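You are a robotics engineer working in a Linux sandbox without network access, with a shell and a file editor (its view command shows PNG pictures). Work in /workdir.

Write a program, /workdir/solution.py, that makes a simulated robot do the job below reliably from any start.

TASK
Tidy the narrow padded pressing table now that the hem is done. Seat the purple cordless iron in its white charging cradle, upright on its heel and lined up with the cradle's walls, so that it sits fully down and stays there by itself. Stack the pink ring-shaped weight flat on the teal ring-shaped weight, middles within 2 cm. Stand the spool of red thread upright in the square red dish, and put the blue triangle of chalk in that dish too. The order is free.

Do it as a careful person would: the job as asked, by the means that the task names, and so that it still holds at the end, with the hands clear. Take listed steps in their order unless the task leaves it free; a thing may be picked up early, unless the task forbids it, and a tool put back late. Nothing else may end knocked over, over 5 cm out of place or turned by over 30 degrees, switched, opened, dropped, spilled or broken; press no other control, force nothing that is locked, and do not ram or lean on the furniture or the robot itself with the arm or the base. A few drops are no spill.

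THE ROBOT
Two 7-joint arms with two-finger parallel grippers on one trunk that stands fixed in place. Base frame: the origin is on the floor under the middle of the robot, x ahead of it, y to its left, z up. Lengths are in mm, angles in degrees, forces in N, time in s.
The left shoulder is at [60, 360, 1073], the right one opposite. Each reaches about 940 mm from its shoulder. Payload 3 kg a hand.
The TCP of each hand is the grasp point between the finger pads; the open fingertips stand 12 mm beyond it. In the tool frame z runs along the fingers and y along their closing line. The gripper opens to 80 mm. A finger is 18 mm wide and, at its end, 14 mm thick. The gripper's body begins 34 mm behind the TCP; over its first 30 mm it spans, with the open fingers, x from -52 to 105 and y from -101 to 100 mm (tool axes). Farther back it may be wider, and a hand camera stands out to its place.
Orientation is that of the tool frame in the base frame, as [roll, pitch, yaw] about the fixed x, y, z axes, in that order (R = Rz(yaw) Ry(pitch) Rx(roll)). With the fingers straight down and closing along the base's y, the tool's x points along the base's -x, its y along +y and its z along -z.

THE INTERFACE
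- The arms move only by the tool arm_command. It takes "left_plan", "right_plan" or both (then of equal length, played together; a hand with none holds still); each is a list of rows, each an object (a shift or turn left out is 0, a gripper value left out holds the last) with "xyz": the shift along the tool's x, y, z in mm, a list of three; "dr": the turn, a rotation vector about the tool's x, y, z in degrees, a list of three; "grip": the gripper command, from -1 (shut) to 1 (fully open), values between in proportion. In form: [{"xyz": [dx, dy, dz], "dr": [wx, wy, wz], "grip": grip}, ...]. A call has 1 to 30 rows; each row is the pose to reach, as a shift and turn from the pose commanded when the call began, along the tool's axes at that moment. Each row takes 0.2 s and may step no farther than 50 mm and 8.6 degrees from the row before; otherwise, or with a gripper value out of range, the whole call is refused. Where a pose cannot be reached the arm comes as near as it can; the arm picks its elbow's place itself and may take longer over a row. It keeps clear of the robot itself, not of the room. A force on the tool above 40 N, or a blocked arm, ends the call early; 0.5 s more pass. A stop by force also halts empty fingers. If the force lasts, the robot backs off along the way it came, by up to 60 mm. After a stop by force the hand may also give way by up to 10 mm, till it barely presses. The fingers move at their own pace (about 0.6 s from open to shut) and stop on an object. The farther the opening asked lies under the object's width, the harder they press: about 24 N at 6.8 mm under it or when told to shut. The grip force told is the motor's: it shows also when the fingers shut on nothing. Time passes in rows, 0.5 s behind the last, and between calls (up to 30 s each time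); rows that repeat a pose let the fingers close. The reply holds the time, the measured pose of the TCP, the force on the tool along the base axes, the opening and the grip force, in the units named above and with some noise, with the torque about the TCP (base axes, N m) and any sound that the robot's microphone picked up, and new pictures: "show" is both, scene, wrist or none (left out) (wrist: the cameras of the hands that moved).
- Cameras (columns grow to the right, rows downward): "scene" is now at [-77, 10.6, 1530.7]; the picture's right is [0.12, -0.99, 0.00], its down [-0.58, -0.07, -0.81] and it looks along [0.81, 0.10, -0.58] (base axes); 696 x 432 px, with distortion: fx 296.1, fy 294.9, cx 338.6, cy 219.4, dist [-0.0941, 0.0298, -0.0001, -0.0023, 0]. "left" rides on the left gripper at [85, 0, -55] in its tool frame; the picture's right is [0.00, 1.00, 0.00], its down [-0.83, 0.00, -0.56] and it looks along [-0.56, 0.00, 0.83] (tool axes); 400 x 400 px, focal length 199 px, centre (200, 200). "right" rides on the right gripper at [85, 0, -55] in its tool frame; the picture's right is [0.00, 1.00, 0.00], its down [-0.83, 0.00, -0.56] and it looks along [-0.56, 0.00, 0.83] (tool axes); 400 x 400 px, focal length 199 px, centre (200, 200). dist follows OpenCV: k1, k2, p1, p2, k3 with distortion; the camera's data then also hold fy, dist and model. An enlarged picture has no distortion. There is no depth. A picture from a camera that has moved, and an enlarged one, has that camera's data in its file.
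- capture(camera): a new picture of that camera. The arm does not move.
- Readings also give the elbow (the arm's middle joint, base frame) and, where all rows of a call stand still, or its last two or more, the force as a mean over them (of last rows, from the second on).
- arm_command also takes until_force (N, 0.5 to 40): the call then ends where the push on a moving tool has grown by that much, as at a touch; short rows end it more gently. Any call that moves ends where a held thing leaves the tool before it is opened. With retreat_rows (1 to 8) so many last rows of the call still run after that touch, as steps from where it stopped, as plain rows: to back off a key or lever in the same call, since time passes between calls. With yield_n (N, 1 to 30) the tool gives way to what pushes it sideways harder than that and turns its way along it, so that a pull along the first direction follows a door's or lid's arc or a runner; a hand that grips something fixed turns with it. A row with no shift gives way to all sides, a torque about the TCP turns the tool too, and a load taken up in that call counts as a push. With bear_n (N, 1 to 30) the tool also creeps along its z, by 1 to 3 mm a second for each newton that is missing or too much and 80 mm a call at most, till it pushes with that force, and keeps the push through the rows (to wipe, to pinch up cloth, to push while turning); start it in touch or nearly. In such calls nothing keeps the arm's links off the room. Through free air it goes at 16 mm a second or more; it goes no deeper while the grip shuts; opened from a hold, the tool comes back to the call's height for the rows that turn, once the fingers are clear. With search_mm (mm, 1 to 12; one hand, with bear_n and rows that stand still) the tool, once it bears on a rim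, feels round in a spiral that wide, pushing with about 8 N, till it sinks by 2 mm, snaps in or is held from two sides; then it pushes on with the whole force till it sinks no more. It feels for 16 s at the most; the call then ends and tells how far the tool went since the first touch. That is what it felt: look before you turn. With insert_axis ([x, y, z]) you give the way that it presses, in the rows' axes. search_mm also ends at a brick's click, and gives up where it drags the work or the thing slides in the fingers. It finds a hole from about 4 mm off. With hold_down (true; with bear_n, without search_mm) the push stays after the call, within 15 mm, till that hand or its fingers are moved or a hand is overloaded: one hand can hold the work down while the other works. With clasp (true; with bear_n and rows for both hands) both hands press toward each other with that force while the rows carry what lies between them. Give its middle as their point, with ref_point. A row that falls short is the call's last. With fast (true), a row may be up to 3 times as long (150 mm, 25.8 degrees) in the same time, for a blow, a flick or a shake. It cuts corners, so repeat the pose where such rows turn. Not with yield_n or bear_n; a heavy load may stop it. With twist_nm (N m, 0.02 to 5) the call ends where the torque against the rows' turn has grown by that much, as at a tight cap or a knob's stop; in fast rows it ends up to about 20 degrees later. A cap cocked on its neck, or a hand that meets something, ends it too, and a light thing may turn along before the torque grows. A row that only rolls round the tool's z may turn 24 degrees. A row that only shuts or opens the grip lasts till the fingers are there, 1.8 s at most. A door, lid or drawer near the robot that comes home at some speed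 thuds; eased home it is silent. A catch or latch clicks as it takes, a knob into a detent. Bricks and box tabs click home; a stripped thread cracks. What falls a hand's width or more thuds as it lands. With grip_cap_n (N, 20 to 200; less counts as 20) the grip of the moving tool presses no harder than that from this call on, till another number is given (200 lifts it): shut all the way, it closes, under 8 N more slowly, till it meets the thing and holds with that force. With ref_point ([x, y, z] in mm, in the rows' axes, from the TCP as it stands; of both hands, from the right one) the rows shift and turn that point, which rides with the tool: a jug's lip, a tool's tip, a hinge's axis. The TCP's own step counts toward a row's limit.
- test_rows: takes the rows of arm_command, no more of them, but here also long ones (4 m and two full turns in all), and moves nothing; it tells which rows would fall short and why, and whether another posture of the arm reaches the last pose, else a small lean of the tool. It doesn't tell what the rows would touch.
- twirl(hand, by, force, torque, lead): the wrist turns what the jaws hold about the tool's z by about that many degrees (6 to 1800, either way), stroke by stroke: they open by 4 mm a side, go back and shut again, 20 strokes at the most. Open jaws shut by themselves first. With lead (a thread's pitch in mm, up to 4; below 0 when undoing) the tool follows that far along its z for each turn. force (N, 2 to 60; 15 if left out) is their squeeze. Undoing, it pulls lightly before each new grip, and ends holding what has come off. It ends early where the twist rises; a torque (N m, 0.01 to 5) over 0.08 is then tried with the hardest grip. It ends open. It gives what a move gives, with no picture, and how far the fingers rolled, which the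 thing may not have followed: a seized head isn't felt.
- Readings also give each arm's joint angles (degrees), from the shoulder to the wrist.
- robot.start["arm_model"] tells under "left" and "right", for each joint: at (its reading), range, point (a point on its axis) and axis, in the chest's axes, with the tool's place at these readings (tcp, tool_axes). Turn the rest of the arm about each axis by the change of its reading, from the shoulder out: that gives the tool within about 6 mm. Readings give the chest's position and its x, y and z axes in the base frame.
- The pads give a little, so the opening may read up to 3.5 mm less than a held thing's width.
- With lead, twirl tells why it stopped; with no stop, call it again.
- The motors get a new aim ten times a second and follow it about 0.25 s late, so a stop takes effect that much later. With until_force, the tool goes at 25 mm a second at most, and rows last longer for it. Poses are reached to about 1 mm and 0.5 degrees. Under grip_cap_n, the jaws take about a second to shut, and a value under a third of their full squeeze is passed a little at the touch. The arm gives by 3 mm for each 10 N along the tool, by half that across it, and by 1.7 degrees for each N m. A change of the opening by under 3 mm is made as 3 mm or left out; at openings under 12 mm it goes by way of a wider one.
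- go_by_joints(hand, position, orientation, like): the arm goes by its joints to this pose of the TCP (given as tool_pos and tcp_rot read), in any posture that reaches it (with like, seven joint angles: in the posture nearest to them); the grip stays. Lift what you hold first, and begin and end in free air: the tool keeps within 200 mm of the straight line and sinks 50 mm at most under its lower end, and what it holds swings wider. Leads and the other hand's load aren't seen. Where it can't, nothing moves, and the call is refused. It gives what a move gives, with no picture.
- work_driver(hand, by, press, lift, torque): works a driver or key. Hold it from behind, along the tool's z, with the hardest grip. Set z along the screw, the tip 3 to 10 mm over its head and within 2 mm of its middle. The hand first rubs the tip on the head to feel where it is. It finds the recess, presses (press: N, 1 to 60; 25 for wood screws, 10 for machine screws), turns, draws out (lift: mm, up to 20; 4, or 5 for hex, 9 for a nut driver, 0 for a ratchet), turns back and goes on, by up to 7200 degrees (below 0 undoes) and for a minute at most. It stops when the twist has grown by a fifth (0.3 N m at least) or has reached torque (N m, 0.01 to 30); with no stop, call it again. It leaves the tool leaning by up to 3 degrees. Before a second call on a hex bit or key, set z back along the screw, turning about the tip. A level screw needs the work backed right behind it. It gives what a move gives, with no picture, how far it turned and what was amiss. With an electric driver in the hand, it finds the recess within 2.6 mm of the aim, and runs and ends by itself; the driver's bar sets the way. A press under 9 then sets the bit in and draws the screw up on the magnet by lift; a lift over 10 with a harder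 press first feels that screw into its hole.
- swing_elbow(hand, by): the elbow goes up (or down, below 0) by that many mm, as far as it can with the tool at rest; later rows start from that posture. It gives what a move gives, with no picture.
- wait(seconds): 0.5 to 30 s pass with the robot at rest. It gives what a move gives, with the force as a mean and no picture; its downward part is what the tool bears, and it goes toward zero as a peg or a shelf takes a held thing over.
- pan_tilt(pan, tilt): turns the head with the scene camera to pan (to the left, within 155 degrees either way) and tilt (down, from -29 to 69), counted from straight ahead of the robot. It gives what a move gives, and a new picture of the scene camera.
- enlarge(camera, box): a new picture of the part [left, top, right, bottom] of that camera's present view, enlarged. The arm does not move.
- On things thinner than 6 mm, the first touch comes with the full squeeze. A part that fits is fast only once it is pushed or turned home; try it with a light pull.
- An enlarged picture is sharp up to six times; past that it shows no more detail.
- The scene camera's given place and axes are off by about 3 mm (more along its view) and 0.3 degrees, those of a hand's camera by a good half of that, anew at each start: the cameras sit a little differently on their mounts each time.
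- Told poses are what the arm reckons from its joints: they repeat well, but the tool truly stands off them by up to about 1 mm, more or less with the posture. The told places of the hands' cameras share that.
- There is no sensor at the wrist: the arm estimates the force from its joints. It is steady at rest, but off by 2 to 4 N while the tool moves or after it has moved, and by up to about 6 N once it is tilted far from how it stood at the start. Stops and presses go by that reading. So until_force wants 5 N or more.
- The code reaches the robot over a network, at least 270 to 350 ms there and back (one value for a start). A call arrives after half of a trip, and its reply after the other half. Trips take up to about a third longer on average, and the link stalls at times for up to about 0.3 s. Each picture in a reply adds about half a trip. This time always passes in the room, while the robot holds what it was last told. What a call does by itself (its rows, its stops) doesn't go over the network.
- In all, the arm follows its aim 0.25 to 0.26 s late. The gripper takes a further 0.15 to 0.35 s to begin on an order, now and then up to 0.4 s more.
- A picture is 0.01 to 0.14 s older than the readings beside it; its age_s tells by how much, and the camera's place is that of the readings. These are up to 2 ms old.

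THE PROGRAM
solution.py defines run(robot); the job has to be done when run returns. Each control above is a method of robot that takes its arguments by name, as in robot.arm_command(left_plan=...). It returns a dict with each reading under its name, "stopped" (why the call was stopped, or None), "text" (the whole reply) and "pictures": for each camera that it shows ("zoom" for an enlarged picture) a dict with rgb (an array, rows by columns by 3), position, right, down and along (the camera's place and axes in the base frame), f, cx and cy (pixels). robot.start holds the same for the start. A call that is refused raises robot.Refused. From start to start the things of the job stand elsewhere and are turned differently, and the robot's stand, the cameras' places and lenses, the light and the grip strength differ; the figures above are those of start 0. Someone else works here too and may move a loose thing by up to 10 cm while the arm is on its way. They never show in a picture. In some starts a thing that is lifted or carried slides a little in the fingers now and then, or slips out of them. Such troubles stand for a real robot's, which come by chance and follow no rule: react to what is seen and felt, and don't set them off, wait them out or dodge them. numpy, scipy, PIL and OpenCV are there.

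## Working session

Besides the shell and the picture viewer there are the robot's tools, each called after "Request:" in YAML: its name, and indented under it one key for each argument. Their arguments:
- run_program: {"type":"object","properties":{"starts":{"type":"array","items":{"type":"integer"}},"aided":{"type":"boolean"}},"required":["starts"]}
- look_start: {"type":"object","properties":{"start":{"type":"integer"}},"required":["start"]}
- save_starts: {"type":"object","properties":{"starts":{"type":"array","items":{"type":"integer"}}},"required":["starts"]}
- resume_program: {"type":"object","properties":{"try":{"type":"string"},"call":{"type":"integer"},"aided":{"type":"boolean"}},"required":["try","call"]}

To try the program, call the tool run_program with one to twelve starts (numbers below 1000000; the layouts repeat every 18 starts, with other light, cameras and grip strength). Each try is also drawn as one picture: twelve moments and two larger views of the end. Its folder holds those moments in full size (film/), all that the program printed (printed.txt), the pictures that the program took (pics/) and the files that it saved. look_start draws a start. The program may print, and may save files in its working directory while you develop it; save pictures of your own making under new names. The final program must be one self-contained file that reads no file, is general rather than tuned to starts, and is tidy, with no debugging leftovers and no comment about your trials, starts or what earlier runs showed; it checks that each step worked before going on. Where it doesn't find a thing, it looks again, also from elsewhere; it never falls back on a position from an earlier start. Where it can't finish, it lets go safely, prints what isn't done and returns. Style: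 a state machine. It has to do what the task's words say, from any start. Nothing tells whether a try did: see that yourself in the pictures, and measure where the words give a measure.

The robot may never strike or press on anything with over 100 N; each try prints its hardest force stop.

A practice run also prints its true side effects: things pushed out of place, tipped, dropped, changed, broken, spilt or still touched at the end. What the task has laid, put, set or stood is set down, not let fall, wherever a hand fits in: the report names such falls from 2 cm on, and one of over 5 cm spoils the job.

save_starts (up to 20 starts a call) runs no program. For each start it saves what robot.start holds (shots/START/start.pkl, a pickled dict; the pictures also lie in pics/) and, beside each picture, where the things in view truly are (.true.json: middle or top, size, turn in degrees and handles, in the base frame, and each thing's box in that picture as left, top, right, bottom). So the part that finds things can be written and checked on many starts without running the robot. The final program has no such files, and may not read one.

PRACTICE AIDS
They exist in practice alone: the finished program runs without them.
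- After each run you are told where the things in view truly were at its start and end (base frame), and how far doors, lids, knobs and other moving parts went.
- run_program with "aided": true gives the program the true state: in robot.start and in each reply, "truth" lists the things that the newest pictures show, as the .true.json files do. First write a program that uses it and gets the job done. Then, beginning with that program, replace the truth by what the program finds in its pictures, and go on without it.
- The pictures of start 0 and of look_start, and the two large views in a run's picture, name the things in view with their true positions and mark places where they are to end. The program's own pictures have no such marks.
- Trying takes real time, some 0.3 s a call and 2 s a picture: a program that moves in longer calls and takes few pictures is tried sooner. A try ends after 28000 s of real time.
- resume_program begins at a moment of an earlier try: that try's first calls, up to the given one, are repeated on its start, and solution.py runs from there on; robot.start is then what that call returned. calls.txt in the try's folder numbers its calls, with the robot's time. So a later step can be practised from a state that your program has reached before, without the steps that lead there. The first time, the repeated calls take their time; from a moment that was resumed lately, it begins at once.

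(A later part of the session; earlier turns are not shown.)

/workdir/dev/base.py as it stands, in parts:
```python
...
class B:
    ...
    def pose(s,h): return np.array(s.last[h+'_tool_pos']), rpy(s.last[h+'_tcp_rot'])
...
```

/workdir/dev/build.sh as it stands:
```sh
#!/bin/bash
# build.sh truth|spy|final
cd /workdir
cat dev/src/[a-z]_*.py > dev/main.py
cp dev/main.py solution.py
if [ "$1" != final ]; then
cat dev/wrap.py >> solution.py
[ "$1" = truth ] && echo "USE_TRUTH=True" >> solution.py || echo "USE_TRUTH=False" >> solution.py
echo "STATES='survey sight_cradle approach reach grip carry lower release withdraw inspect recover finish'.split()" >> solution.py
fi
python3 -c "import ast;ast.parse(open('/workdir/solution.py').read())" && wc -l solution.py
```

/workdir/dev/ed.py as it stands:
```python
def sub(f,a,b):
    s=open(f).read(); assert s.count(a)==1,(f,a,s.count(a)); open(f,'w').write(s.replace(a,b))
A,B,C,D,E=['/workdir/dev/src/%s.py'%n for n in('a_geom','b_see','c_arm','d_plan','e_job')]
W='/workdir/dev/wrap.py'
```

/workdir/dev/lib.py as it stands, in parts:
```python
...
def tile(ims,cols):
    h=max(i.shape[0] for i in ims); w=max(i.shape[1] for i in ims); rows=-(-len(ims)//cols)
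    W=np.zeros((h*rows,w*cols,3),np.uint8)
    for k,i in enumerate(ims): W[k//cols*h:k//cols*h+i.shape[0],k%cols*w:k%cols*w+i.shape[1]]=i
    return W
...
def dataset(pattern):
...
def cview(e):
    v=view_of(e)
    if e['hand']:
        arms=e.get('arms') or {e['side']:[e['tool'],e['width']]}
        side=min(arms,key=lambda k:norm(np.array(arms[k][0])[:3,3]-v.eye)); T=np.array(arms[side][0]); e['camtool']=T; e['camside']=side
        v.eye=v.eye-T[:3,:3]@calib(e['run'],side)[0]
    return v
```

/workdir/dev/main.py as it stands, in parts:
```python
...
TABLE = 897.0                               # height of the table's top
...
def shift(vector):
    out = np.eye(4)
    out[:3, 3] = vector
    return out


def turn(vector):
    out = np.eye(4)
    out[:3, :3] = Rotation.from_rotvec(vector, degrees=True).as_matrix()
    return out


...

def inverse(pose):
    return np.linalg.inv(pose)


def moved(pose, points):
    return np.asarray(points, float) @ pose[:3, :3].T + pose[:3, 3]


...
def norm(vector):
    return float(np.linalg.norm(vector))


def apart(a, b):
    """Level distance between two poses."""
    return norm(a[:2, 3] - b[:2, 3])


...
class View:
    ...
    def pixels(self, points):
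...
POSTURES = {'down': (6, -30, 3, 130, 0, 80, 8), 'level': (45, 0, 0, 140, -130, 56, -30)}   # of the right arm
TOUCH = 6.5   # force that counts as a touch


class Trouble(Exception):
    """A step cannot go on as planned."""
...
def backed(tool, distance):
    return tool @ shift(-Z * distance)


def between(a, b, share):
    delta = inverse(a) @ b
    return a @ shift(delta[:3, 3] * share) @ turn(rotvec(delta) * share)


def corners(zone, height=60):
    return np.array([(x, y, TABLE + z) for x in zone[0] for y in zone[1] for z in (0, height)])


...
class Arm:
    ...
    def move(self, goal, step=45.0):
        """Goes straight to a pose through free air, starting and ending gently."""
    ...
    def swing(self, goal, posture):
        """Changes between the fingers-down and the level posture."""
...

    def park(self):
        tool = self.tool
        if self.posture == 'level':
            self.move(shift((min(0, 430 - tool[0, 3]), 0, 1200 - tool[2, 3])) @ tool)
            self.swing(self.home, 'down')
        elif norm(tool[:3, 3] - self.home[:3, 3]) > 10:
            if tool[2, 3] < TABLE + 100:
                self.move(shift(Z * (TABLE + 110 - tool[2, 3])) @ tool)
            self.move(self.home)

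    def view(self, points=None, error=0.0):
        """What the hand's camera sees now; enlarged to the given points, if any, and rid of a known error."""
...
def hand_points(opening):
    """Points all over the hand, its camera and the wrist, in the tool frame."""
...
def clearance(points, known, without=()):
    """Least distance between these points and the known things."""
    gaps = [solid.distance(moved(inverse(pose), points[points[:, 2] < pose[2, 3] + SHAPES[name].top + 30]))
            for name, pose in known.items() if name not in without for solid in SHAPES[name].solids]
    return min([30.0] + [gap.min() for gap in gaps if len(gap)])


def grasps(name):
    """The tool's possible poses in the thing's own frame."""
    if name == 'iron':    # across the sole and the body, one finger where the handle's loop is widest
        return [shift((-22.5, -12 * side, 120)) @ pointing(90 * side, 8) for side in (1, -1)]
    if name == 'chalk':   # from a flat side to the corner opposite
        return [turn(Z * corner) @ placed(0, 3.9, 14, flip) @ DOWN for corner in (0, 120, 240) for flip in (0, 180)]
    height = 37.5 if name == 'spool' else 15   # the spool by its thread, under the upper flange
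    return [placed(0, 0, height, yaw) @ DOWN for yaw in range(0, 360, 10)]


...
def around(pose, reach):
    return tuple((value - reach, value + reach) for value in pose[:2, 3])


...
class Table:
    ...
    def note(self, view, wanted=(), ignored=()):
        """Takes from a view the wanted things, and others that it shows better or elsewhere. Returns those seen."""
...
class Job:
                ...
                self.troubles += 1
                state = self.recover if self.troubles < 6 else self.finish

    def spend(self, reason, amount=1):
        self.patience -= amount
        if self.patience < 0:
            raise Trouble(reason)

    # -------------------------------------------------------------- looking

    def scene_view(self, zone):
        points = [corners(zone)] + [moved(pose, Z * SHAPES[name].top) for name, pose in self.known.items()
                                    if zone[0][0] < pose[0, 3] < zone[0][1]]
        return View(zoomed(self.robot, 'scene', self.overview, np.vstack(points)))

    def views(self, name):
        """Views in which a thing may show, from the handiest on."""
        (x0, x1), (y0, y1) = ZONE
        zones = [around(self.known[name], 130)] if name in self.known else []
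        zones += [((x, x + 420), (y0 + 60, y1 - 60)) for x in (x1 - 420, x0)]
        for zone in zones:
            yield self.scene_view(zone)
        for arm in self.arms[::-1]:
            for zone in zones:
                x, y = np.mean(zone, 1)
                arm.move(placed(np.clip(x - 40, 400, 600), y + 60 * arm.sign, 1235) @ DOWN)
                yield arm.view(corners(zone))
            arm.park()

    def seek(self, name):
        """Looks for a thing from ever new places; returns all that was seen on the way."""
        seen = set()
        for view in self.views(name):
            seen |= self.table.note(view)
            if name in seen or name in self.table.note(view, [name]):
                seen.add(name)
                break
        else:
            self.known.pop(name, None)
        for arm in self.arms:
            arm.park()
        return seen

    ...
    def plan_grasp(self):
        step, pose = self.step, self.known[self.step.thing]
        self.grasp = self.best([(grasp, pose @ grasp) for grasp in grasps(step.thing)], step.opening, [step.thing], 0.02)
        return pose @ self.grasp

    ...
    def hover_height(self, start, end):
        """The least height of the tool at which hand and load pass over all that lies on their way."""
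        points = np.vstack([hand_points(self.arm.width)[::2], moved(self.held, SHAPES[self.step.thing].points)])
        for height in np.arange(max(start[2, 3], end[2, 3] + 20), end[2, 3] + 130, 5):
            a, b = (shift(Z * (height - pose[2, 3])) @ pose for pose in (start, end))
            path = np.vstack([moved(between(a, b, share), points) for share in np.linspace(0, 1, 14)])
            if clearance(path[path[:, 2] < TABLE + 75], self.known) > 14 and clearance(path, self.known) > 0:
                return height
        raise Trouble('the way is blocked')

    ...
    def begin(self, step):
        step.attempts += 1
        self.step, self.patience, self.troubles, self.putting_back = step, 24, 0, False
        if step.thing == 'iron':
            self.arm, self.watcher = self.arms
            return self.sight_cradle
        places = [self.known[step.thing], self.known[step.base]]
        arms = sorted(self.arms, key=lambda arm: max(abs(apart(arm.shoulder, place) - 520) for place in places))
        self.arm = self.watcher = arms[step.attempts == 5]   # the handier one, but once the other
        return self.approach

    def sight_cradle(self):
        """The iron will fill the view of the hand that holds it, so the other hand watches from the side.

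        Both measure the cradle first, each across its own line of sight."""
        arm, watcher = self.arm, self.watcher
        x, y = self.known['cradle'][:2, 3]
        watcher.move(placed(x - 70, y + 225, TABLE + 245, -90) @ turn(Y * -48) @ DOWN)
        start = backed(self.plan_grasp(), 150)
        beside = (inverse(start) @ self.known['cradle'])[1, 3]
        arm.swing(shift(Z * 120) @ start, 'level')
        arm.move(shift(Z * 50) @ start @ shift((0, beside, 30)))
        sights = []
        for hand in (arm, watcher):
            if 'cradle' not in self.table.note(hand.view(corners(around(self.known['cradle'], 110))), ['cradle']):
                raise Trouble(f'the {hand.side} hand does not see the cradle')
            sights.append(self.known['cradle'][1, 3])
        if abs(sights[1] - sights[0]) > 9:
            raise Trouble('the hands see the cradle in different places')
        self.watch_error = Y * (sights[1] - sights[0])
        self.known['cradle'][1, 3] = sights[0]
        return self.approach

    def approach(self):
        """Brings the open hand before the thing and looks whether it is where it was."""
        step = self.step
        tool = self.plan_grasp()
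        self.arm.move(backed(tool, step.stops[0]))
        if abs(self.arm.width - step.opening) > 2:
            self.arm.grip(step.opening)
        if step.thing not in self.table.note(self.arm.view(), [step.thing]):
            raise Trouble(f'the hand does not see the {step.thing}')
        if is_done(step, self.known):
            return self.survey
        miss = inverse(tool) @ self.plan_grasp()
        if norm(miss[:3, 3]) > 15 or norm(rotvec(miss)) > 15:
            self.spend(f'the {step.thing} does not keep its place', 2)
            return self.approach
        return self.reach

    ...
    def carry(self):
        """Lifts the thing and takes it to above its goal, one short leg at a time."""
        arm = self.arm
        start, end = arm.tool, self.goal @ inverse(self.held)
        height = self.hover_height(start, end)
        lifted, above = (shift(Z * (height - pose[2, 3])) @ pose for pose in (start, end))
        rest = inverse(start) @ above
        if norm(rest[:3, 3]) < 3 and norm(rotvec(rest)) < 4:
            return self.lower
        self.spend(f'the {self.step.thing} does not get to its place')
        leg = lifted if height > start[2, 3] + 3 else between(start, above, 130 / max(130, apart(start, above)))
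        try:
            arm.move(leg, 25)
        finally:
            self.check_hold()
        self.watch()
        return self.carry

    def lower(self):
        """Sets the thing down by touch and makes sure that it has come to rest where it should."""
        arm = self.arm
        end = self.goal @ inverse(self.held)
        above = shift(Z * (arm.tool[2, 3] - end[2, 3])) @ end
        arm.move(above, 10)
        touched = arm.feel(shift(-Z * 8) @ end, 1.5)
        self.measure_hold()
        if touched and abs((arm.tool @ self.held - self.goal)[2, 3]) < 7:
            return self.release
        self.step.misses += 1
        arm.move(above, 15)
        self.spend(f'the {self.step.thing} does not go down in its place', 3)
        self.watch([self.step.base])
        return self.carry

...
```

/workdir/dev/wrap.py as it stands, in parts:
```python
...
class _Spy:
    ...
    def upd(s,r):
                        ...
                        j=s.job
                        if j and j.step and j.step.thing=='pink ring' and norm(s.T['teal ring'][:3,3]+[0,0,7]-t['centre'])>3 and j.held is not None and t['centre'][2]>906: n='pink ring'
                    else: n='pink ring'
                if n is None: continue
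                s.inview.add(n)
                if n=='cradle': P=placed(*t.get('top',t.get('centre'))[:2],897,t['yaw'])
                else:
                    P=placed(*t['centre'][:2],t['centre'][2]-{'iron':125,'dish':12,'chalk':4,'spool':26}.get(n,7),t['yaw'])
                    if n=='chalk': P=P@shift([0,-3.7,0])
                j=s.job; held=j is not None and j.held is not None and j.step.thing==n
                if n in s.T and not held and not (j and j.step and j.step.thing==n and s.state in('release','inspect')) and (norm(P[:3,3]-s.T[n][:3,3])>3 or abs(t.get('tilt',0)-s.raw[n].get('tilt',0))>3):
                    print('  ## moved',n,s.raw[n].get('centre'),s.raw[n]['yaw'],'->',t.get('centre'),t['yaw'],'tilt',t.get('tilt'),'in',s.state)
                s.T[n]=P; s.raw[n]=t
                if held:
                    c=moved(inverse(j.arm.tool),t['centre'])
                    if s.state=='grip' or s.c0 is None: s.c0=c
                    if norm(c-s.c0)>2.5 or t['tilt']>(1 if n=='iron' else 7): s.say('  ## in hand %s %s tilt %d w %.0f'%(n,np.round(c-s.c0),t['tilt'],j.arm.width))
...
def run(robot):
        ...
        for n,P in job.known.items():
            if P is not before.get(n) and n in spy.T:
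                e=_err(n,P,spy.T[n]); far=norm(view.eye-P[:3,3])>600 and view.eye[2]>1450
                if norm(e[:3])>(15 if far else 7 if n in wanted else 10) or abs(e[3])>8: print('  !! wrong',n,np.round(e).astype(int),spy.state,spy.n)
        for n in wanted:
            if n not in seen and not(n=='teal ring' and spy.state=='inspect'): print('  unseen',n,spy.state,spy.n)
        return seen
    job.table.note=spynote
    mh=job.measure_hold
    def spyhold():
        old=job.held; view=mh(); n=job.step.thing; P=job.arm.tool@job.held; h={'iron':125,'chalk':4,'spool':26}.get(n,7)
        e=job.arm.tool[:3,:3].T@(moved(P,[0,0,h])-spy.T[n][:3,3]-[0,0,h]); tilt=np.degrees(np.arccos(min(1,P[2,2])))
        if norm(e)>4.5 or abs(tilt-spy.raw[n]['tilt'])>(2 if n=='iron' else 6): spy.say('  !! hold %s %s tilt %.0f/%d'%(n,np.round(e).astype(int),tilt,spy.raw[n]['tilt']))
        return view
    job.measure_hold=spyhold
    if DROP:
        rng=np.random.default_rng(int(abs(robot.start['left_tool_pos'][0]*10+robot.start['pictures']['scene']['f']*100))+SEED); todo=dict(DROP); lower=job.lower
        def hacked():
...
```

```bash
cd /workdir/dev && python3 - <<'EOF'
exec(open('/workdir/dev/ed.py').read())
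sub(E,"""        sights = []
        for hand in (arm, watcher):
            if 'cradle' not in self.table.note(hand.view(corners(around(self.known['cradle'], 110))), ['cradle']):
                raise Trouble(f'the {hand.side} hand does not see the cradle')
            sights.append(self.known['cradle'][1, 3])
        if abs(sights[1] - sights[0]) > 9:
            raise Trouble('the hands see the cradle in different places')
        self.watch_error = Y * (sights[1] - sights[0])
        self.known['cradle'][1, 3] = sights[0]
""","""        sights = [self.known['cradle']]   # the head's, then those of the hands that make it out
        for hand in (arm, watcher):
            if 'cradle' in self.table.note(hand.view(corners(around(sights[-1], 110))), ['cradle']):
                sights.append(self.known['cradle'])
        if len(sights) < 2 or abs(sights[-1][1, 3] - sights[-2][1, 3]) > 10 or apart(*sights[-2:]) > 22:
            raise Trouble('no two cameras agree on where the cradle is')
        self.watch_error = Y * (sights[-1][1, 3] - sights[1][1, 3])
        self.known['cradle'] = shift(-self.watch_error) @ sights[-1]
""")
sub(E,"""        arms = sorted(self.arms, key=lambda arm: max(abs(apart(arm.shoulder, place) - 520) for place in places))
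        self.arm = self.watcher = arms[step.attempts == 5]   # the handier one, but once the other
""","""        strains = {arm: max(abs(apart(arm.shoulder, place) - 520) for place in places) for arm in self.arms}
        handier, other = sorted(strains, key=strains.get)
        self.arm = self.watcher = other if 3 <= step.attempts <= 5 and strains[other] < 240 else handier
""")
# path check
sub(D,'''def grasps(name):''','''def swept(points, start, end):
    """Where points that ride with the tool pass on its straight way."""
    count = 10 + int(norm((end - start)[:3, 3]) / 25)
    return np.vstack([moved(between(start, end, share), points) for share in np.linspace(0, 1, count)])


def grasps(name):''')
sub(E,"""            a, b = (shift(Z * (height - pose[2, 3])) @ pose for pose in (start, end))
            path = np.vstack([moved(between(a, b, share), points) for share in np.linspace(0, 1, 14)])
""","""            path = swept(points, at_height(start, height), at_height(end, height))
""")
sub(E,"        lifted, above = (shift(Z * (height - pose[2, 3])) @ pose for pose in (start, end))\n","        lifted, above = at_height(start, height), at_height(end, height)\n")
sub(E,"        above = shift(Z * (arm.tool[2, 3] - end[2, 3])) @ end\n","        above = at_height(end, arm.tool[2, 3])\n")
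sub(A,"def inverse(pose):",'''def at_height(pose, height):
    return shift(Z * (height - pose[2, 3])) @ pose


def inverse(pose):''')
sub(C,'''    def park(self):
        tool = self.tool
        if self.posture == 'level':
            self.move(shift((min(0, 430 - tool[0, 3]), 0, 1200 - tool[2, 3])) @ tool)
            self.swing(self.home, 'down')
        elif norm(tool[:3, 3] - self.home[:3, 3]) > 10:
            if tool[2, 3] < TABLE + 100:
                self.move(shift(Z * (TABLE + 110 - tool[2, 3])) @ tool)
            self.move(self.home)

''','')
sub(E,'''    # -------------------------------------------------------------- looking
''','''    # -------------------------------------------------------------- moving empty hands

    def travel(self, arm, goal):
        """Goes straight to a pose, or else over the top of what stands in the way."""
        points = hand_points(arm.width)[::2]
        ends = np.vstack([moved(pose, points) for pose in (arm.tool, goal)])
        if clearance(swept(points, arm.tool, goal), self.known) < min(5, clearance(ends, self.known) - 1):
            arm.move(at_height(arm.tool, HIGH))
            arm.move(at_height(goal, HIGH))
        arm.move(goal)

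    def park(self):
        """Takes both hands out of the way."""
        for arm in self.arms:
            if arm.posture == 'level':
                arm.move(shift(X * min(0, (arm.home - arm.tool)[0, 3])) @ at_height(arm.tool, HIGH))
                arm.swing(arm.home, 'down')
            elif norm((arm.home - arm.tool)[:3, 3]) > 10:
                self.travel(arm, arm.home)

    # -------------------------------------------------------------- looking
''')
sub(C,"TOUCH = 6.5   # force that counts as a touch","TOUCH = 6.5          # force that counts as a touch\nHIGH = TABLE + 305   # height at which the fingers pass over everything")
sub(E,"""                yield arm.view(corners(zone))
            arm.park()
""","""                yield arm.view(corners(zone))
            self.park()
""")
sub(E,"""        for arm in self.arms:
            arm.park()
        return seen""","""        self.park()
        return seen""")
sub(E,"""        for arm in self.arms:
            arm.park()
        self.overview""","""        self.park()
        self.overview""")
sub(E,"""        tool = self.plan_grasp()
        self.arm.move(backed(tool, step.stops[0]))""","""        tool = self.plan_grasp()
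        self.travel(self.arm, backed(tool, step.stops[0]))""")
sub(W,"    mh=job.measure_hold\n","""    tr=job.travel
    def spytravel(arm,goal):
        n=spy.n; tr(arm,goal)
        if spy.n-n>2: print('  over the top',spy.state,n)
    job.travel=spytravel
    mh=job.measure_hold
""")
sub(W,"                    if n=='chalk': P=P@shift([0,-3.7,0])","                    if n=='chalk': P=P@turn(Z*180*(t['tilt']>90))@shift([0,-3.7,0]); t=dict(t,tilt=min(t['tilt'],180-t['tilt']))")
EOF
./build.sh spy
```

```text
1215 solution.py
```

Request:
run_program:
  starts: [54,146,128,125,104,56,57,58,59,60]
  aided: true

```text
start 54: the program ran to its end; ended at 242 s after 115 calls; force stops 0; side effects: none; picture: runs/025_start54/film.png
truly, at the start (base frame, mm): cordless iron middle [677.0, -66.0, 1022.0], turned -91.0 degrees; iron charging base top [879.0, 33.0, 927.0], turned -91.0 degrees; pattern weight middle [561.0, 80.0, 904.0], turned -91.0 degrees; pattern weight middle [712.0, 105.0, 904.0], turned 83.0 degrees; thread spool middle [599.0, -84.0, 923.0], turned 6.0 degrees; red sorting dish middle [434.0, 25.0, 909.0], turned 125.0 degrees; tailors chalk middle [547.0, -8.0, 901.0], turned -161.0 degrees; cordless iron heat dial middle [677.0, -80.0, 982.0], turned to 0.0 degrees (shut 0.0, open 180.0); thimble middle [406.0, -96.0, 909.0], turned -91.0 degrees
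truly, at the end (base frame, mm): cordless iron middle [872.0, 28.0, 1052.0], turned -93.0 degrees; iron charging base top [879.0, 33.0, 927.0], turned -91.0 degrees; pattern weight middle [709.0, 104.0, 918.0], turned -92.0 degrees; pattern weight middle [712.0, 105.0, 904.0], turned 83.0 degrees; thread spool middle [460.0, 21.0, 927.0], turned 4.0 degrees; red sorting dish middle [435.0, 26.0, 909.0], turned 125.0 degrees; tailors chalk middle [423.0, 30.0, 905.0], turned -176.0 degrees; thimble middle [406.0, -96.0, 909.0], turned -91.0 degrees
truly, parts that move: cordless iron heat dial turns from 0 (shut) to 180 (open) degrees: 0 at the start, 0 to 0 on the way, 0 at the end; left leaf's pull-out prop slides from 0 (shut) to 160 (open) mm: 0 at the start, 0 to 0 on the way, 0 at the end; right leaf's pull-out prop slides from 0 (shut) to 160 (open) mm: 0 at the start, 0 to 0 on the way, 0 at the end; right table leaf turns from 0 (shut) to 90 (open) degrees: -0 at the start, -0 to -0 on the way, -0 at the end; left table leaf turns from 0 (shut) to 90 (open) degrees: -0 at the start, -0 to -0 on the way, -0 at the end; treadle top right drawer slides from 0 (shut) to 240 (open) mm: 0 at the start, 0 to 0 on the way, 0 at the end
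[0] 
  unseen cradle sight_cradle 9
  !! hold iron [5 1 2] tilt 1/1 lower 34
[40] si ap9 rea gr19 ca ca ca ca ca lo31 rel wi in
[66] ap44 rea gr52 ca ca ca ca lo60 rel wi in
[90] ap68 rea gr76 ca ca ca ca lo84 rel wi in
  unseen pink ring inspect 113
[113] ap92 rea gr99 ca ca ca ca lo107 rel wi in
All done.
calls 115 time 241.7 cpu 47

start 146: the program ran to its end; ended at 223 s after 116 calls; force stops 0; side effects: none; picture: runs/025_start146/film.png
truly, at the start (base frame, mm): cordless iron middle [566.0, -158.0, 1022.0], turned -95.0 degrees; iron charging base top [775.0, -73.0, 927.0], turned -95.0 degrees; pattern weight middle [609.0, -13.0, 904.0], turned 164.0 degrees; pattern weight middle [435.0, -81.0, 904.0], turned -99.0 degrees; thread spool middle [420.0, -15.0, 923.0], turned -100.0 degrees; red sorting dish middle [310.0, -90.0, 909.0], turned 75.0 degrees; tailors chalk middle [422.0, 47.0, 901.0], turned -104.0 degrees; cordless iron heat dial middle [565.0, -173.0, 982.0], turned to 0.0 degrees (shut 0.0, open 180.0); thimble middle [294.0, -171.0, 909.0], turned -95.0 degrees; iron charging base middle [775.0, -73.0, 919.0], turned -95.0 degrees
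truly, at the end (base frame, mm): cordless iron middle [772.0, -76.0, 1052.0], turned -96.0 degrees; iron charging base top [775.0, -73.0, 927.0], turned -95.0 degrees; pattern weight middle [434.0, -80.0, 918.0], turned 159.0 degrees; pattern weight middle [435.0, -81.0, 904.0], turned -99.0 degrees; thread spool middle [286.0, -105.0, 927.0], turned -96.0 degrees; red sorting dish middle [310.0, -90.0, 909.0], turned 75.0 degrees; tailors chalk middle [324.0, -88.0, 905.0], turned -76.0 degrees; thimble middle [294.0, -171.0, 909.0], turned -95.0 degrees
truly, parts that move: cordless iron heat dial turns from 0 (shut) to 180 (open) degrees: 0 at the start, 0 to 0 on the way, 0 at the end; left leaf's pull-out prop slides from 0 (shut) to 160 (open) mm: 0 at the start, 0 to 0 on the way, 0 at the end; right leaf's pull-out prop slides from 0 (shut) to 160 (open) mm: 0 at the start, 0 to 0 on the way, 0 at the end; treadle top right drawer slides from 0 (shut) to 240 (open) mm: 0 at the start, 0 to 0 on the way, 0 at the end; left table leaf turns from 0 (shut) to 90 (open) degrees: -0 at the start, -0 to -0 on the way, -0 at the end; right table leaf turns from 0 (shut) to 90 (open) degrees: -0 at the start, -0 to -0 on the way, -0 at the end
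[0] 
[40] si ap9 rea gr19 ca ca ca ca ca lo31 rel wi in
[66] ap44 rea gr52 ca ca ca ca lo60 rel wi in
[90] ap68 rea gr76 ca ca ca ca lo84 rel wi in
[114] ap92 rea gr100 ca ca ca ca lo108 rel wi in
All done.
calls 116 time 222.6 cpu 29

start 128: the program ran to its end; ended at 257 s after 122 calls; force stops 0; side effects: none; picture: runs/025_start128/film.png
truly, at the start (base frame, mm): cordless iron middle [566.0, -158.0, 1022.0], turned -95.0 degrees; iron charging base top [775.0, -73.0, 927.0], turned -95.0 degrees; pattern weight middle [609.0, -13.0, 904.0], turned 164.0 degrees; pattern weight middle [435.0, -81.0, 904.0], turned -99.0 degrees; thread spool middle [420.0, -15.0, 923.0], turned -100.0 degrees; red sorting dish middle [310.0, -90.0, 909.0], turned 75.0 degrees; tailors chalk middle [422.0, 47.0, 901.0], turned -104.0 degrees; cordless iron heat dial middle [565.0, -173.0, 982.0], turned to 0.0 degrees (shut 0.0, open 180.0); iron charging base middle [775.0, -73.0, 919.0], turned -95.0 degrees; thimble middle [294.0, -171.0, 909.0], turned -95.0 degrees
truly, at the end (base frame, mm): cordless iron middle [775.0, -77.0, 1052.0], turned -96.0 degrees; iron charging base top [775.0, -73.0, 927.0], turned -95.0 degrees; pattern weight middle [434.0, -81.0, 918.0], turned 162.0 degrees; pattern weight middle [435.0, -81.0, 904.0], turned -99.0 degrees; thread spool middle [331.0, -76.0, 927.0], turned -96.0 degrees; red sorting dish middle [310.0, -90.0, 909.0], turned 75.0 degrees; tailors chalk middle [306.0, -100.0, 905.0], turned -105.0 degrees; thimble middle [294.0, -171.0, 909.0], turned -95.0 degrees
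truly, parts that move: cordless iron heat dial turns from 0 (shut) to 180 (open) degrees: 0 at the start, 0 to 0 on the way, 0 at the end; left leaf's pull-out prop slides from 0 (shut) to 160 (open) mm: 0 at the start, 0 to 0 on the way, 0 at the end; right leaf's pull-out prop slides from 0 (shut) to 160 (open) mm: 0 at the start, 0 to 0 on the way, 0 at the end; left table leaf turns from 0 (shut) to 90 (open) degrees: -0 at the start, -0 to -0 on the way, -0 at the end; treadle top right drawer slides from 0 (shut) to 240 (open) mm: 0 at the start, 0 to 0 on the way, 0 at the end; right table leaf turns from 0 (shut) to 90 (open) degrees: -0 at the start, -0 to -0 on the way, -0 at the end
[0] 
[38] si ap9 rea gr19 ca ca ca ca lo29 rel wi in
  ## moved chalk [422.0, 47.0, 901.0] -104.0 -> [516.0, 18.0, 901.0] -105.0 tilt 0 in reach
  ## in hand chalk [-0. -0.  3.] tilt 1 w 37 carry 64
  ## in hand chalk [ 0. -1.  3.] tilt 2 w 37 carry 66
[74] ap42 rea ap49 rea gr56 ca ca ca ca ca ca lo68 rel wi in
[96] ap76 rea gr84 ca ca ca lo90 rel wi in
[120] ap98 rea gr106 ca ca ca ca lo114 rel wi in
All done.
calls 122 time 256.0 cpu 32

start 125: the program ran to its end; ended at 242 s after 115 calls; force stops 0; side effects: none; picture: runs/025_start125/film.png
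truly, at the start (base frame, mm): cordless iron middle [621.0, -80.0, 1022.0], turned -87.0 degrees; iron charging base top [816.0, 33.0, 927.0], turned -87.0 degrees; pattern weight middle [565.0, 53.0, 904.0], turned 72.0 degrees; pattern weight middle [677.0, 69.0, 904.0], turned -98.0 degrees; thread spool middle [537.0, -60.0, 923.0], turned -9.0 degrees; red sorting dish middle [378.0, -29.0, 909.0], turned -87.0 degrees; tailors chalk middle [341.0, 94.0, 901.0], turned -69.0 degrees; cordless iron heat dial middle [622.0, -95.0, 982.0], turned to 0.0 degrees (shut 0.0, open 180.0); thimble middle [353.0, -130.0, 909.0], turned -87.0 degrees; iron charging base middle [816.0, 33.0, 919.0], turned -87.0 degrees
truly, at the end (base frame, mm): cordless iron middle [813.0, 31.0, 1052.0], turned -89.0 degrees; iron charging base top [816.0, 33.0, 927.0], turned -87.0 degrees; pattern weight middle [677.0, 68.0, 918.0], turned 71.0 degrees; pattern weight middle [677.0, 69.0, 904.0], turned -98.0 degrees; thread spool middle [361.0, -49.0, 927.0], turned -7.0 degrees; red sorting dish middle [378.0, -28.0, 909.0], turned -87.0 degrees; tailors chalk middle [391.0, -20.0, 905.0], turned -58.0 degrees; thimble middle [353.0, -130.0, 909.0], turned -87.0 degrees; door magnet middle [862.0, -417.0, 1240.0], turned -87.0 degrees
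truly, parts that move: cordless iron heat dial turns from 0 (shut) to 180 (open) degrees: 0 at the start, 0 to 0 on the way, 0 at the end; left leaf's pull-out prop slides from 0 (shut) to 160 (open) mm: 0 at the start, 0 to 0 on the way, 0 at the end; right leaf's pull-out prop slides from 0 (shut) to 160 (open) mm: 0 at the start, 0 to 0 on the way, 0 at the end; right table leaf turns from 0 (shut) to 90 (open) degrees: -0 at the start, -0 to -0 on the way, -0 at the end; left table leaf turns from 0 (shut) to 90 (open) degrees: -0 at the start, -0 to -0 on the way, -0 at the end; treadle top right drawer slides from 0 (shut) to 240 (open) mm: 0 at the start, 0 to 0 on the way, 0 at the end
[0] 
[38] si ap9 rea gr19 ca ca ca ca lo29 rel wi in
[62] ap42 rea gr50 ca ca ca lo56 rel wi in
  ## moved spool [537.0, -60.0, 923.0] -9.0 -> [587.0, -75.0, 923.0] -11.0 tilt 0 in reach
[92] ap64 rea ap71 rea gr78 ca ca ca ca lo86 rel wi in
[113] ap94 rea gr101 ca ca ca lo107 rel wi in
All done.
calls 115 time 241.6 cpu 35

start 104: the program ran to its end; ended at 227 s after 110 calls; force stops 0; side effects: none; picture: runs/025_start104/film.png
truly, at the start (base frame, mm): cordless iron middle [571.0, -88.0, 1022.0], turned -93.0 degrees; iron charging base top [776.0, 4.0, 927.0], turned -93.0 degrees; pattern weight middle [495.0, 79.0, 904.0], turned -174.0 degrees; pattern weight middle [652.0, 84.0, 904.0], turned -36.0 degrees; thread spool middle [435.0, -64.0, 923.0], turned 53.0 degrees; red sorting dish middle [342.0, -17.0, 909.0], turned -155.0 degrees; tailors chalk middle [343.0, 88.0, 901.0], turned -93.0 degrees; cordless iron heat dial middle [570.0, -103.0, 982.0], turned to 0.0 degrees (shut 0.0, open 180.0); thimble middle [299.0, -110.0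, 909.0], turned -93.0 degrees
truly, at the end (base frame, mm): cordless iron middle [776.0, 0.0, 1052.0], turned -93.0 degrees; iron charging base top [776.0, 4.0, 927.0], turned -93.0 degrees; pattern weight middle [653.0, 84.0, 918.0], turned -174.0 degrees; pattern weight middle [652.0, 84.0, 904.0], turned -36.0 degrees; thread spool middle [331.0, -42.0, 927.0], turned 56.0 degrees; red sorting dish middle [342.0, -16.0, 909.0], turned -155.0 degrees; tailors chalk middle [350.0, -6.0, 905.0], turned -35.0 degrees; door magnet middle [775.0, -449.0, 1240.0], turned -93.0 degrees; thimble middle [299.0, -110.0, 909.0], turned -93.0 degrees
truly, parts that move: cordless iron heat dial turns from 0 (shut) to 180 (open) degrees: 0 at the start, 0 to 0 on the way, 0 at the end; left leaf's pull-out prop slides from 0 (shut) to 160 (open) mm: 0 at the start, 0 to 0 on the way, 0 at the end; right leaf's pull-out prop slides from 0 (shut) to 160 (open) mm: 0 at the start, 0 to 0 on the way, 0 at the end; left table leaf turns from 0 (shut) to 90 (open) degrees: -0 at the start, -0 to -0 on the way, -0 at the end; treadle top right drawer slides from 0 (shut) to 240 (open) mm: 0 at the start, 0 to 0 on the way, 0 at the end
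[0] 
[38] si ap9 rea gr19 ca ca ca ca lo29 rel wi in
[62] ap42 rea gr50 ca ca ca lo56 rel wi in
[84] ap64 rea gr72 ca ca ca lo78 rel wi in
[108] ap86 rea gr94 ca ca ca ca lo102 rel wi in
All done.
calls 110 time 226.6 cpu 27

start 56: the program ran to its end; ended at 240 s after 116 calls; force stops 0; side effects: none; picture: runs/025_start56/film.png
truly, at the start (base frame, mm): cordless iron middle [566.0, -158.0, 1022.0], turned -95.0 degrees; iron charging base top [775.0, -73.0, 927.0], turned -95.0 degrees; pattern weight middle [609.0, -13.0, 904.0], turned 164.0 degrees; pattern weight middle [435.0, -81.0, 904.0], turned -99.0 degrees; thread spool middle [420.0, -15.0, 923.0], turned -100.0 degrees; red sorting dish middle [310.0, -90.0, 909.0], turned 75.0 degrees; tailors chalk middle [422.0, 47.0, 901.0], turned -104.0 degrees; cordless iron heat dial middle [565.0, -173.0, 982.0], turned to 0.0 degrees (shut 0.0, open 180.0); thimble middle [294.0, -171.0, 909.0], turned -95.0 degrees; iron charging base middle [775.0, -73.0, 919.0], turned -95.0 degrees
truly, at the end (base frame, mm): cordless iron middle [773.0, -76.0, 1052.0], turned -96.0 degrees; iron charging base top [775.0, -73.0, 927.0], turned -95.0 degrees; pattern weight middle [435.0, -80.0, 918.0], turned 161.0 degrees; pattern weight middle [435.0, -81.0, 904.0], turned -99.0 degrees; thread spool middle [322.0, -113.0, 927.0], turned -95.0 degrees; red sorting dish middle [310.0, -90.0, 909.0], turned 75.0 degrees; tailors chalk middle [303.0, -83.0, 905.0], turned -76.0 degrees; thimble middle [294.0, -171.0, 909.0], turned -95.0 degrees
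truly, parts that move: cordless iron heat dial turns from 0 (shut) to 180 (open) degrees: 0 at the start, 0 to 0 on the way, 0 at the end; left leaf's pull-out prop slides from 0 (shut) to 160 (open) mm: 0 at the start, 0 to 0 on the way, 0 at the end; right leaf's pull-out prop slides from 0 (shut) to 160 (open) mm: 0 at the start, 0 to 0 on the way, 0 at the end; treadle top right drawer slides from 0 (shut) to 240 (open) mm: 0 at the start, 0 to 0 on the way, 0 at the end; left table leaf turns from 0 (shut) to 90 (open) degrees: -0 at the start, -0 to -0 on the way, -0 at the end; right table leaf turns from 0 (shut) to 90 (open) degrees: -0 at the start, -0 to -0 on the way, -0 at the end
[0] 
[38] si ap9 rea gr19 ca ca ca ca lo29 rel wi in
[66] ap42 rea gr50 ca ca ca ca ca lo60 rel wi in
[90] ap68 rea gr76 ca ca ca ca lo84 rel wi in
[114] ap92 rea gr100 ca ca ca ca lo108 rel wi in
All done.
calls 116 time 238.9 cpu 30

start 57: the program ran to its end; ended at 229 s after 108 calls; force stops 0; side effects: none; picture: runs/025_start57/film.png
truly, at the start (base frame, mm): cordless iron middle [594.0, -89.0, 1022.0], turned -89.0 degrees; iron charging base top [791.0, 19.0, 927.0], turned -89.0 degrees; pattern weight middle [500.0, 85.0, 904.0], turned -25.0 degrees; pattern weight middle [614.0, 31.0, 904.0], turned -178.0 degrees; thread spool middle [433.0, -68.0, 923.0], turned 56.0 degrees; red sorting dish middle [325.0, -29.0, 909.0], turned 101.0 degrees; tailors chalk middle [346.0, 95.0, 901.0], turned -17.0 degrees; cordless iron heat dial middle [594.0, -104.0, 982.0], turned to 0.0 degrees (shut 0.0, open 180.0); door magnet middle [826.0, -432.0, 1240.0], turned -89.0 degrees; iron charging base middle [791.0, 19.0, 919.0], turned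 -89.0 degrees; thimble middle [325.0, -133.0, 909.0], turned -89.0 degrees
truly, at the end (base frame, mm): cordless iron middle [790.0, 15.0, 1052.0], turned -90.0 degrees; iron charging base top [791.0, 19.0, 927.0], turned -89.0 degrees; pattern weight middle [614.0, 30.0, 918.0], turned -22.0 degrees; pattern weight middle [614.0, 31.0, 904.0], turned -178.0 degrees; thread spool middle [341.0, -6.0, 927.0], turned 61.0 degrees; red sorting dish middle [326.0, -29.0, 909.0], turned 101.0 degrees; tailors chalk middle [315.0, -32.0, 905.0], turned 11.0 degrees; door magnet middle [826.0, -432.0, 1240.0], turned -89.0 degrees; thimble middle [325.0, -133.0, 909.0], turned -89.0 degrees
truly, parts that move: cordless iron heat dial turns from 0 (shut) to 180 (open) degrees: 0 at the start, 0 to 0 on the way, 0 at the end; right leaf's pull-out prop slides from 0 (shut) to 160 (open) mm: 0 at the start, 0 to 0 on the way, 0 at the end; left table leaf turns from 0 (shut) to 90 (open) degrees: -0 at the start, -0 to -0 on the way, -0 at the end; treadle top right drawer slides from 0 (shut) to 240 (open) mm: 0 at the start, 0 to 0 on the way, 0 at the end; right table leaf turns from 0 (shut) to 90 (open) degrees: -0 at the start, -0 to -0 on the way, -0 at the end
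[0] 
[38] si ap9 rea gr19 ca ca ca ca lo29 rel wi in
[62] ap42 rea gr50 ca ca ca lo56 rel wi in
[84] ap64 rea gr72 ca ca ca lo78 rel wi in
[106] ap86 rea gr94 ca ca ca lo100 rel wi in
All done.
calls 108 time 227.9 cpu 28

start 58: the program ran to its end; ended at 256 s after 129 calls; force stops 0; side effects: none; picture: runs/025_start58/film.png
truly, at the start (base frame, mm): cordless iron middle [539.0, -66.0, 1022.0], turned -92.0 degrees; iron charging base top [742.0, 31.0, 927.0], turned -92.0 degrees; pattern weight middle [464.0, 93.0, 904.0], turned 82.0 degrees; pattern weight middle [596.0, 108.0, 904.0], turned 127.0 degrees; thread spool middle [459.0, -84.0, 923.0], turned -150.0 degrees; red sorting dish middle [301.0, 5.0, 909.0], turned -92.0 degrees; tailors chalk middle [282.0, 99.0, 901.0], turned -116.0 degrees; cordless iron heat dial middle [538.0, -80.0, 982.0], turned to 0.0 degrees (shut 0.0, open 180.0); door magnet middle [751.0, -421.0, 1240.0], turned -92.0 degrees; iron charging base middle [742.0, 31.0, 919.0], turned -92.0 degrees
truly, at the end (base frame, mm): cordless iron middle [741.0, 27.0, 1052.0], turned -92.0 degrees; iron charging base top [742.0, 31.0, 927.0], turned -92.0 degrees; pattern weight middle [598.0, 108.0, 918.0], turned 78.0 degrees; pattern weight middle [596.0, 108.0, 904.0], turned 127.0 degrees; thread spool middle [282.0, -12.0, 927.0], turned -151.0 degrees; red sorting dish middle [301.0, 5.0, 909.0], turned -92.0 degrees; tailors chalk middle [311.0, 5.0, 905.0], turned 179.0 degrees; door magnet middle [751.0, -421.0, 1240.0], turned -92.0 degrees
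truly, parts that move: cordless iron heat dial turns from 0 (shut) to 180 (open) degrees: 0 at the start, 0 to 0 on the way, 0 at the end; left leaf's pull-out prop slides from 0 (shut) to 160 (open) mm: 0 at the start, 0 to 0 on the way, 0 at the end; right leaf's pull-out prop slides from 0 (shut) to 160 (open) mm: 0 at the start, 0 to 0 on the way, 0 at the end; right table leaf turns from 0 (shut) to 90 (open) degrees: -0 at the start, -0 to -0 on the way, -0 at the end; left table leaf turns from 0 (shut) to 90 (open) degrees: -0 at the start, -0 to -0 on the way, -0 at the end; treadle top right drawer slides from 0 (shut) to 240 (open) mm: 0 at the start, 0 to 0 on the way, 0 at the end
[0] 
[40] si ap9 rea gr19 ca ca ca ca ca lo31 rel wi in
[64] ap44 rea gr52 ca ca ca lo58 rel wi in
  stop 79 carry stopped in row 7 (right hand): the held thing left the tool; the comma
carry: the spool is not in the fingers (opening 0 mm)
  ## moved spool [459.0, -84.0, 966.0] -150.0 -> [401.0, -60.0, 923.0] -149.0 tilt 0 in recover
[82] ap66 rea gr74 ca ca rec wi in
[104] ap84 rea gr92 ca ca ca lo98 rel wi in
[127] ap106 rea gr113 ca ca ca ca lo121 rel wi in
All done.
calls 129 time 255.0 cpu 33

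start 59: the program ran to its end; ended at 314 s after 151 calls; force stops 0; side effects: none; picture: runs/025_start59/film.png
truly, at the start (base frame, mm): cordless iron middle [606.0, -5.0, 1022.0], turned -87.0 degrees; iron charging base top [799.0, 110.0, 927.0], turned -87.0 degrees; pattern weight middle [452.0, 153.0, 904.0], turned -160.0 degrees; pattern weight middle [665.0, 119.0, 904.0], turned 146.0 degrees; thread spool middle [503.0, -43.0, 923.0], turned 55.0 degrees; red sorting dish middle [408.0, 26.0, 909.0], turned 87.0 degrees; tailors chalk middle [346.0, 123.0, 901.0], turned -26.0 degrees; door magnet middle [850.0, -340.0, 1240.0], turned -87.0 degrees; cordless iron heat dial middle [607.0, -20.0, 982.0], turned to 0.0 degrees (shut 0.0, open 180.0); thimble middle [339.0, -58.0, 909.0], turned -87.0 degrees; iron charging base middle [799.0, 110.0, 919.0], turned -87.0 degrees
truly, at the end (base frame, mm): cordless iron middle [799.0, 106.0, 1052.0], turned -87.0 degrees; iron charging base top [799.0, 110.0, 927.0], turned -87.0 degrees; pattern weight middle [664.0, 118.0, 918.0], turned -159.0 degrees; pattern weight middle [665.0, 119.0, 904.0], turned 146.0 degrees; thread spool middle [388.0, 45.0, 927.0], turned 55.0 degrees; red sorting dish middle [408.0, 26.0, 909.0], turned 87.0 degrees; tailors chalk middle [413.0, 19.0, 905.0], turned -32.0 degrees; door magnet middle [850.0, -340.0, 1240.0], turned -87.0 degrees
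truly, parts that move: cordless iron heat dial turns from 0 (shut) to 180 (open) degrees: 0 at the start, 0 to 0 on the way, 0 at the end; right leaf's pull-out prop slides from 0 (shut) to 160 (open) mm: 0 at the start, 0 to 0 on the way, 0 at the end; left table leaf turns from 0 (shut) to 90 (open) degrees: -0 at the start, -0 to -0 on the way, -0 at the end; treadle top right drawer slides from 0 (shut) to 240 (open) mm: 0 at the start, 0 to 0 on the way, 0 at the end; right table leaf turns from 0 (shut) to 90 (open) degrees: -0 at the start, -0 to -0 on the way, -0 at the end
[0] 
[38] si ap9 rea gr19 ca ca ca ca lo29 rel wi in
  stop 55 carry stopped in row 4 (right hand): the held thing left the tool; the comma
carry: the chalk is not in the fingers (opening 0 mm)
  ## moved chalk [346.0, 123.0, 945.0] -26.0 -> [352.0, 111.0, 901.0] -23.0 tilt 0 in recover
[58] ap42 rea gr50 ca ca rec wi in
  ## moved chalk [352.0, 111.0, 901.0] -23.0 -> [383.0, 106.0, 901.0] -31.0 tilt 0 in reach
[86] ap60 rea ap67 rea gr74 ca ca ca lo80 rel wi in
  stop 99 carry stopped in row 3 (right hand): the held thing left the tool; the comma
carry: the spool is not in the fingers (opening 0 mm)
[102] ap88 rea gr96 ca rec wi in
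[126] ap104 rea gr112 ca ca ca ca lo120 rel wi in
[149] ap128 rea gr135 ca ca ca ca lo143 rel wi in
All done.
calls 151 time 313.6 cpu 48

start 60: the program ran to its end; ended at 287 s after 145 calls; force stops 0; side effects: none; picture: runs/025_start60/film.png
truly, at the start (base frame, mm): cordless iron middle [551.0, -21.0, 1022.0], turned -87.0 degrees; iron charging base top [746.0, 91.0, 927.0], turned -87.0 degrees; pattern weight middle [430.0, 152.0, 904.0], turned -153.0 degrees; pattern weight middle [616.0, 90.0, 904.0], turned 36.0 degrees; thread spool middle [471.0, 40.0, 923.0], turned -76.0 degrees; red sorting dish middle [289.0, 23.0, 909.0], turned 68.0 degrees; tailors chalk middle [270.0, 151.0, 901.0], turned -144.0 degrees; door magnet middle [790.0, -359.0, 1240.0], turned -87.0 degrees; cordless iron heat dial middle [552.0, -36.0, 982.0], turned to 0.0 degrees (shut 0.0, open 180.0); iron charging base middle [746.0, 91.0, 919.0], turned -87.0 degrees
truly, at the end (base frame, mm): cordless iron middle [746.0, 87.0, 1052.0], turned -88.0 degrees; iron charging base top [746.0, 91.0, 927.0], turned -88.0 degrees; pattern weight middle [616.0, 91.0, 918.0], turned -155.0 degrees; pattern weight middle [616.0, 90.0, 904.0], turned 36.0 degrees; thread spool middle [314.0, 30.0, 927.0], turned -77.0 degrees; red sorting dish middle [289.0, 23.0, 909.0], turned 68.0 degrees; tailors chalk middle [278.0, 22.0, 905.0], turned -140.0 degrees; door magnet middle [790.0, -359.0, 1240.0], turned -87.0 degrees
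truly, parts that move: cordless iron heat dial turns from 0 (shut) to 180 (open) degrees: 0 at the start, 0 to 0 on the way, 0 at the end; right leaf's pull-out prop slides from 0 (shut) to 160 (open) mm: 0 at the start, 0 to 0 on the way, 0 at the end; left table leaf turns from 0 (shut) to 90 (open) degrees: -0 at the start, -0 to -0 on the way, -0 at the end; treadle top right drawer slides from 0 (shut) to 240 (open) mm: 0 at the start, 0 to 0 on the way, 0 at the end; right table leaf turns from 0 (shut) to 90 (open) degrees: -0 at the start, -0 to -0 on the way, -0 at the end
[0] 
[38] si ap9 rea gr19 ca ca ca ca lo29 rel wi in
  ## in hand chalk [-3. -0.  1.] tilt 2 w 36 carry 56
  ## in hand chalk [-4. -0.  1.] tilt 1 w 36 carry 58
  ## in hand chalk [-3. -0.  1.] tilt 1 w 36 lower 61
[64] ap42 rea gr50 ca ca ca ca lo58 rel wi in
[88] ap66 rea gr74 ca ca ca ca lo82 rel wi in
  stop 102 carry stopped in row 8 (left hand): the held thing left the tool; the comman
carry: the pink ring is not in the fingers (opening 14 mm)
  ## moved pink ring [430.0, 152.0, 938.0] -155.0 -> [495.0, 130.0, 904.0] -161.0 tilt 0 in recover
[105] ap90 rea gr97 ca ca rec wi in
  stop 118 carry stopped in row 3 (left hand): the held thing left the tool; the comman
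carry: the pink ring is not in the fingers (opening 9 mm)
[121] ap107 rea gr115 ca rec wi in
[143] ap123 rea gr131 ca ca ca lo137 rel wi in
All done.
calls 145 time 286.2 cpu 33
```

```bash
cd /workdir/dev && export OMP_NUM_THREADS=1; grep -h " grip " ../runs/02[345]*/forces.txt | awk '{w=$(NF-2); if (w>20&&w<35) printf "%s ", w}'; echo; cat > e11.py <<'EOF'
exec(open('/workdir/dev/case.py').read().split('if __name__')[0])
ims=[]
for run,calls in (('024_start52',(126,128,131,135)),('024_start53',(106,108,111,115)),('024_start55',(88,90,93,97))):
  for e in dataset(run):
    if e['call'] not in calls: continue
    v=cview(e); r=e['raw']['spool']; c=v.pixels(np.array(r['centre'])); h=75*v.picture['f']/norm(v.eye-r['centre'])
    M=np.array([[160/h,0,160-c[0]*160/h],[0,160/h,160-c[1]*160/h]]); ims.append(cv2.warpAffine(v.picture['rgb'][:,:,::-1],M,(320,320),flags=cv2.INTER_CUBIC))
  print(r)
cv2.imwrite('/tmp/m.png',tile(ims,4))
EOF
python3 e11.py
```

```text
30.0 26.9 31.0 30.4 29.6 31.0 28.1 31.0 30.8 30.8 28.5 30.0 26.9 29.0 30.4 30.6 27.1 30.5 26.9 31.0 31.0 27.0 27.0 29.6 
{'name': 'thread spool', 'centre': [433.0, 27.0, 910.0], 'size': [31.0, 27.0, 52.0], 'yaw': -87.0, 'tilt': 90, 'foot_top_z': [890.0, 931.0]}
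{'name': 'thread spool', 'centre': [366.0, -48.0, 919.0], 'size': [31.0, 27.0, 52.0], 'yaw': 106.0, 'tilt': 95, 'foot_top_z': [899.0, 938.0]}
{'name': 'thread spool', 'centre': [398.0, -55.0, 918.0], 'size': [31.0, 27.0, 52.0], 'yaw': 109.0, 'tilt': 94, 'foot_top_z': [896.0, 940.0]}
```

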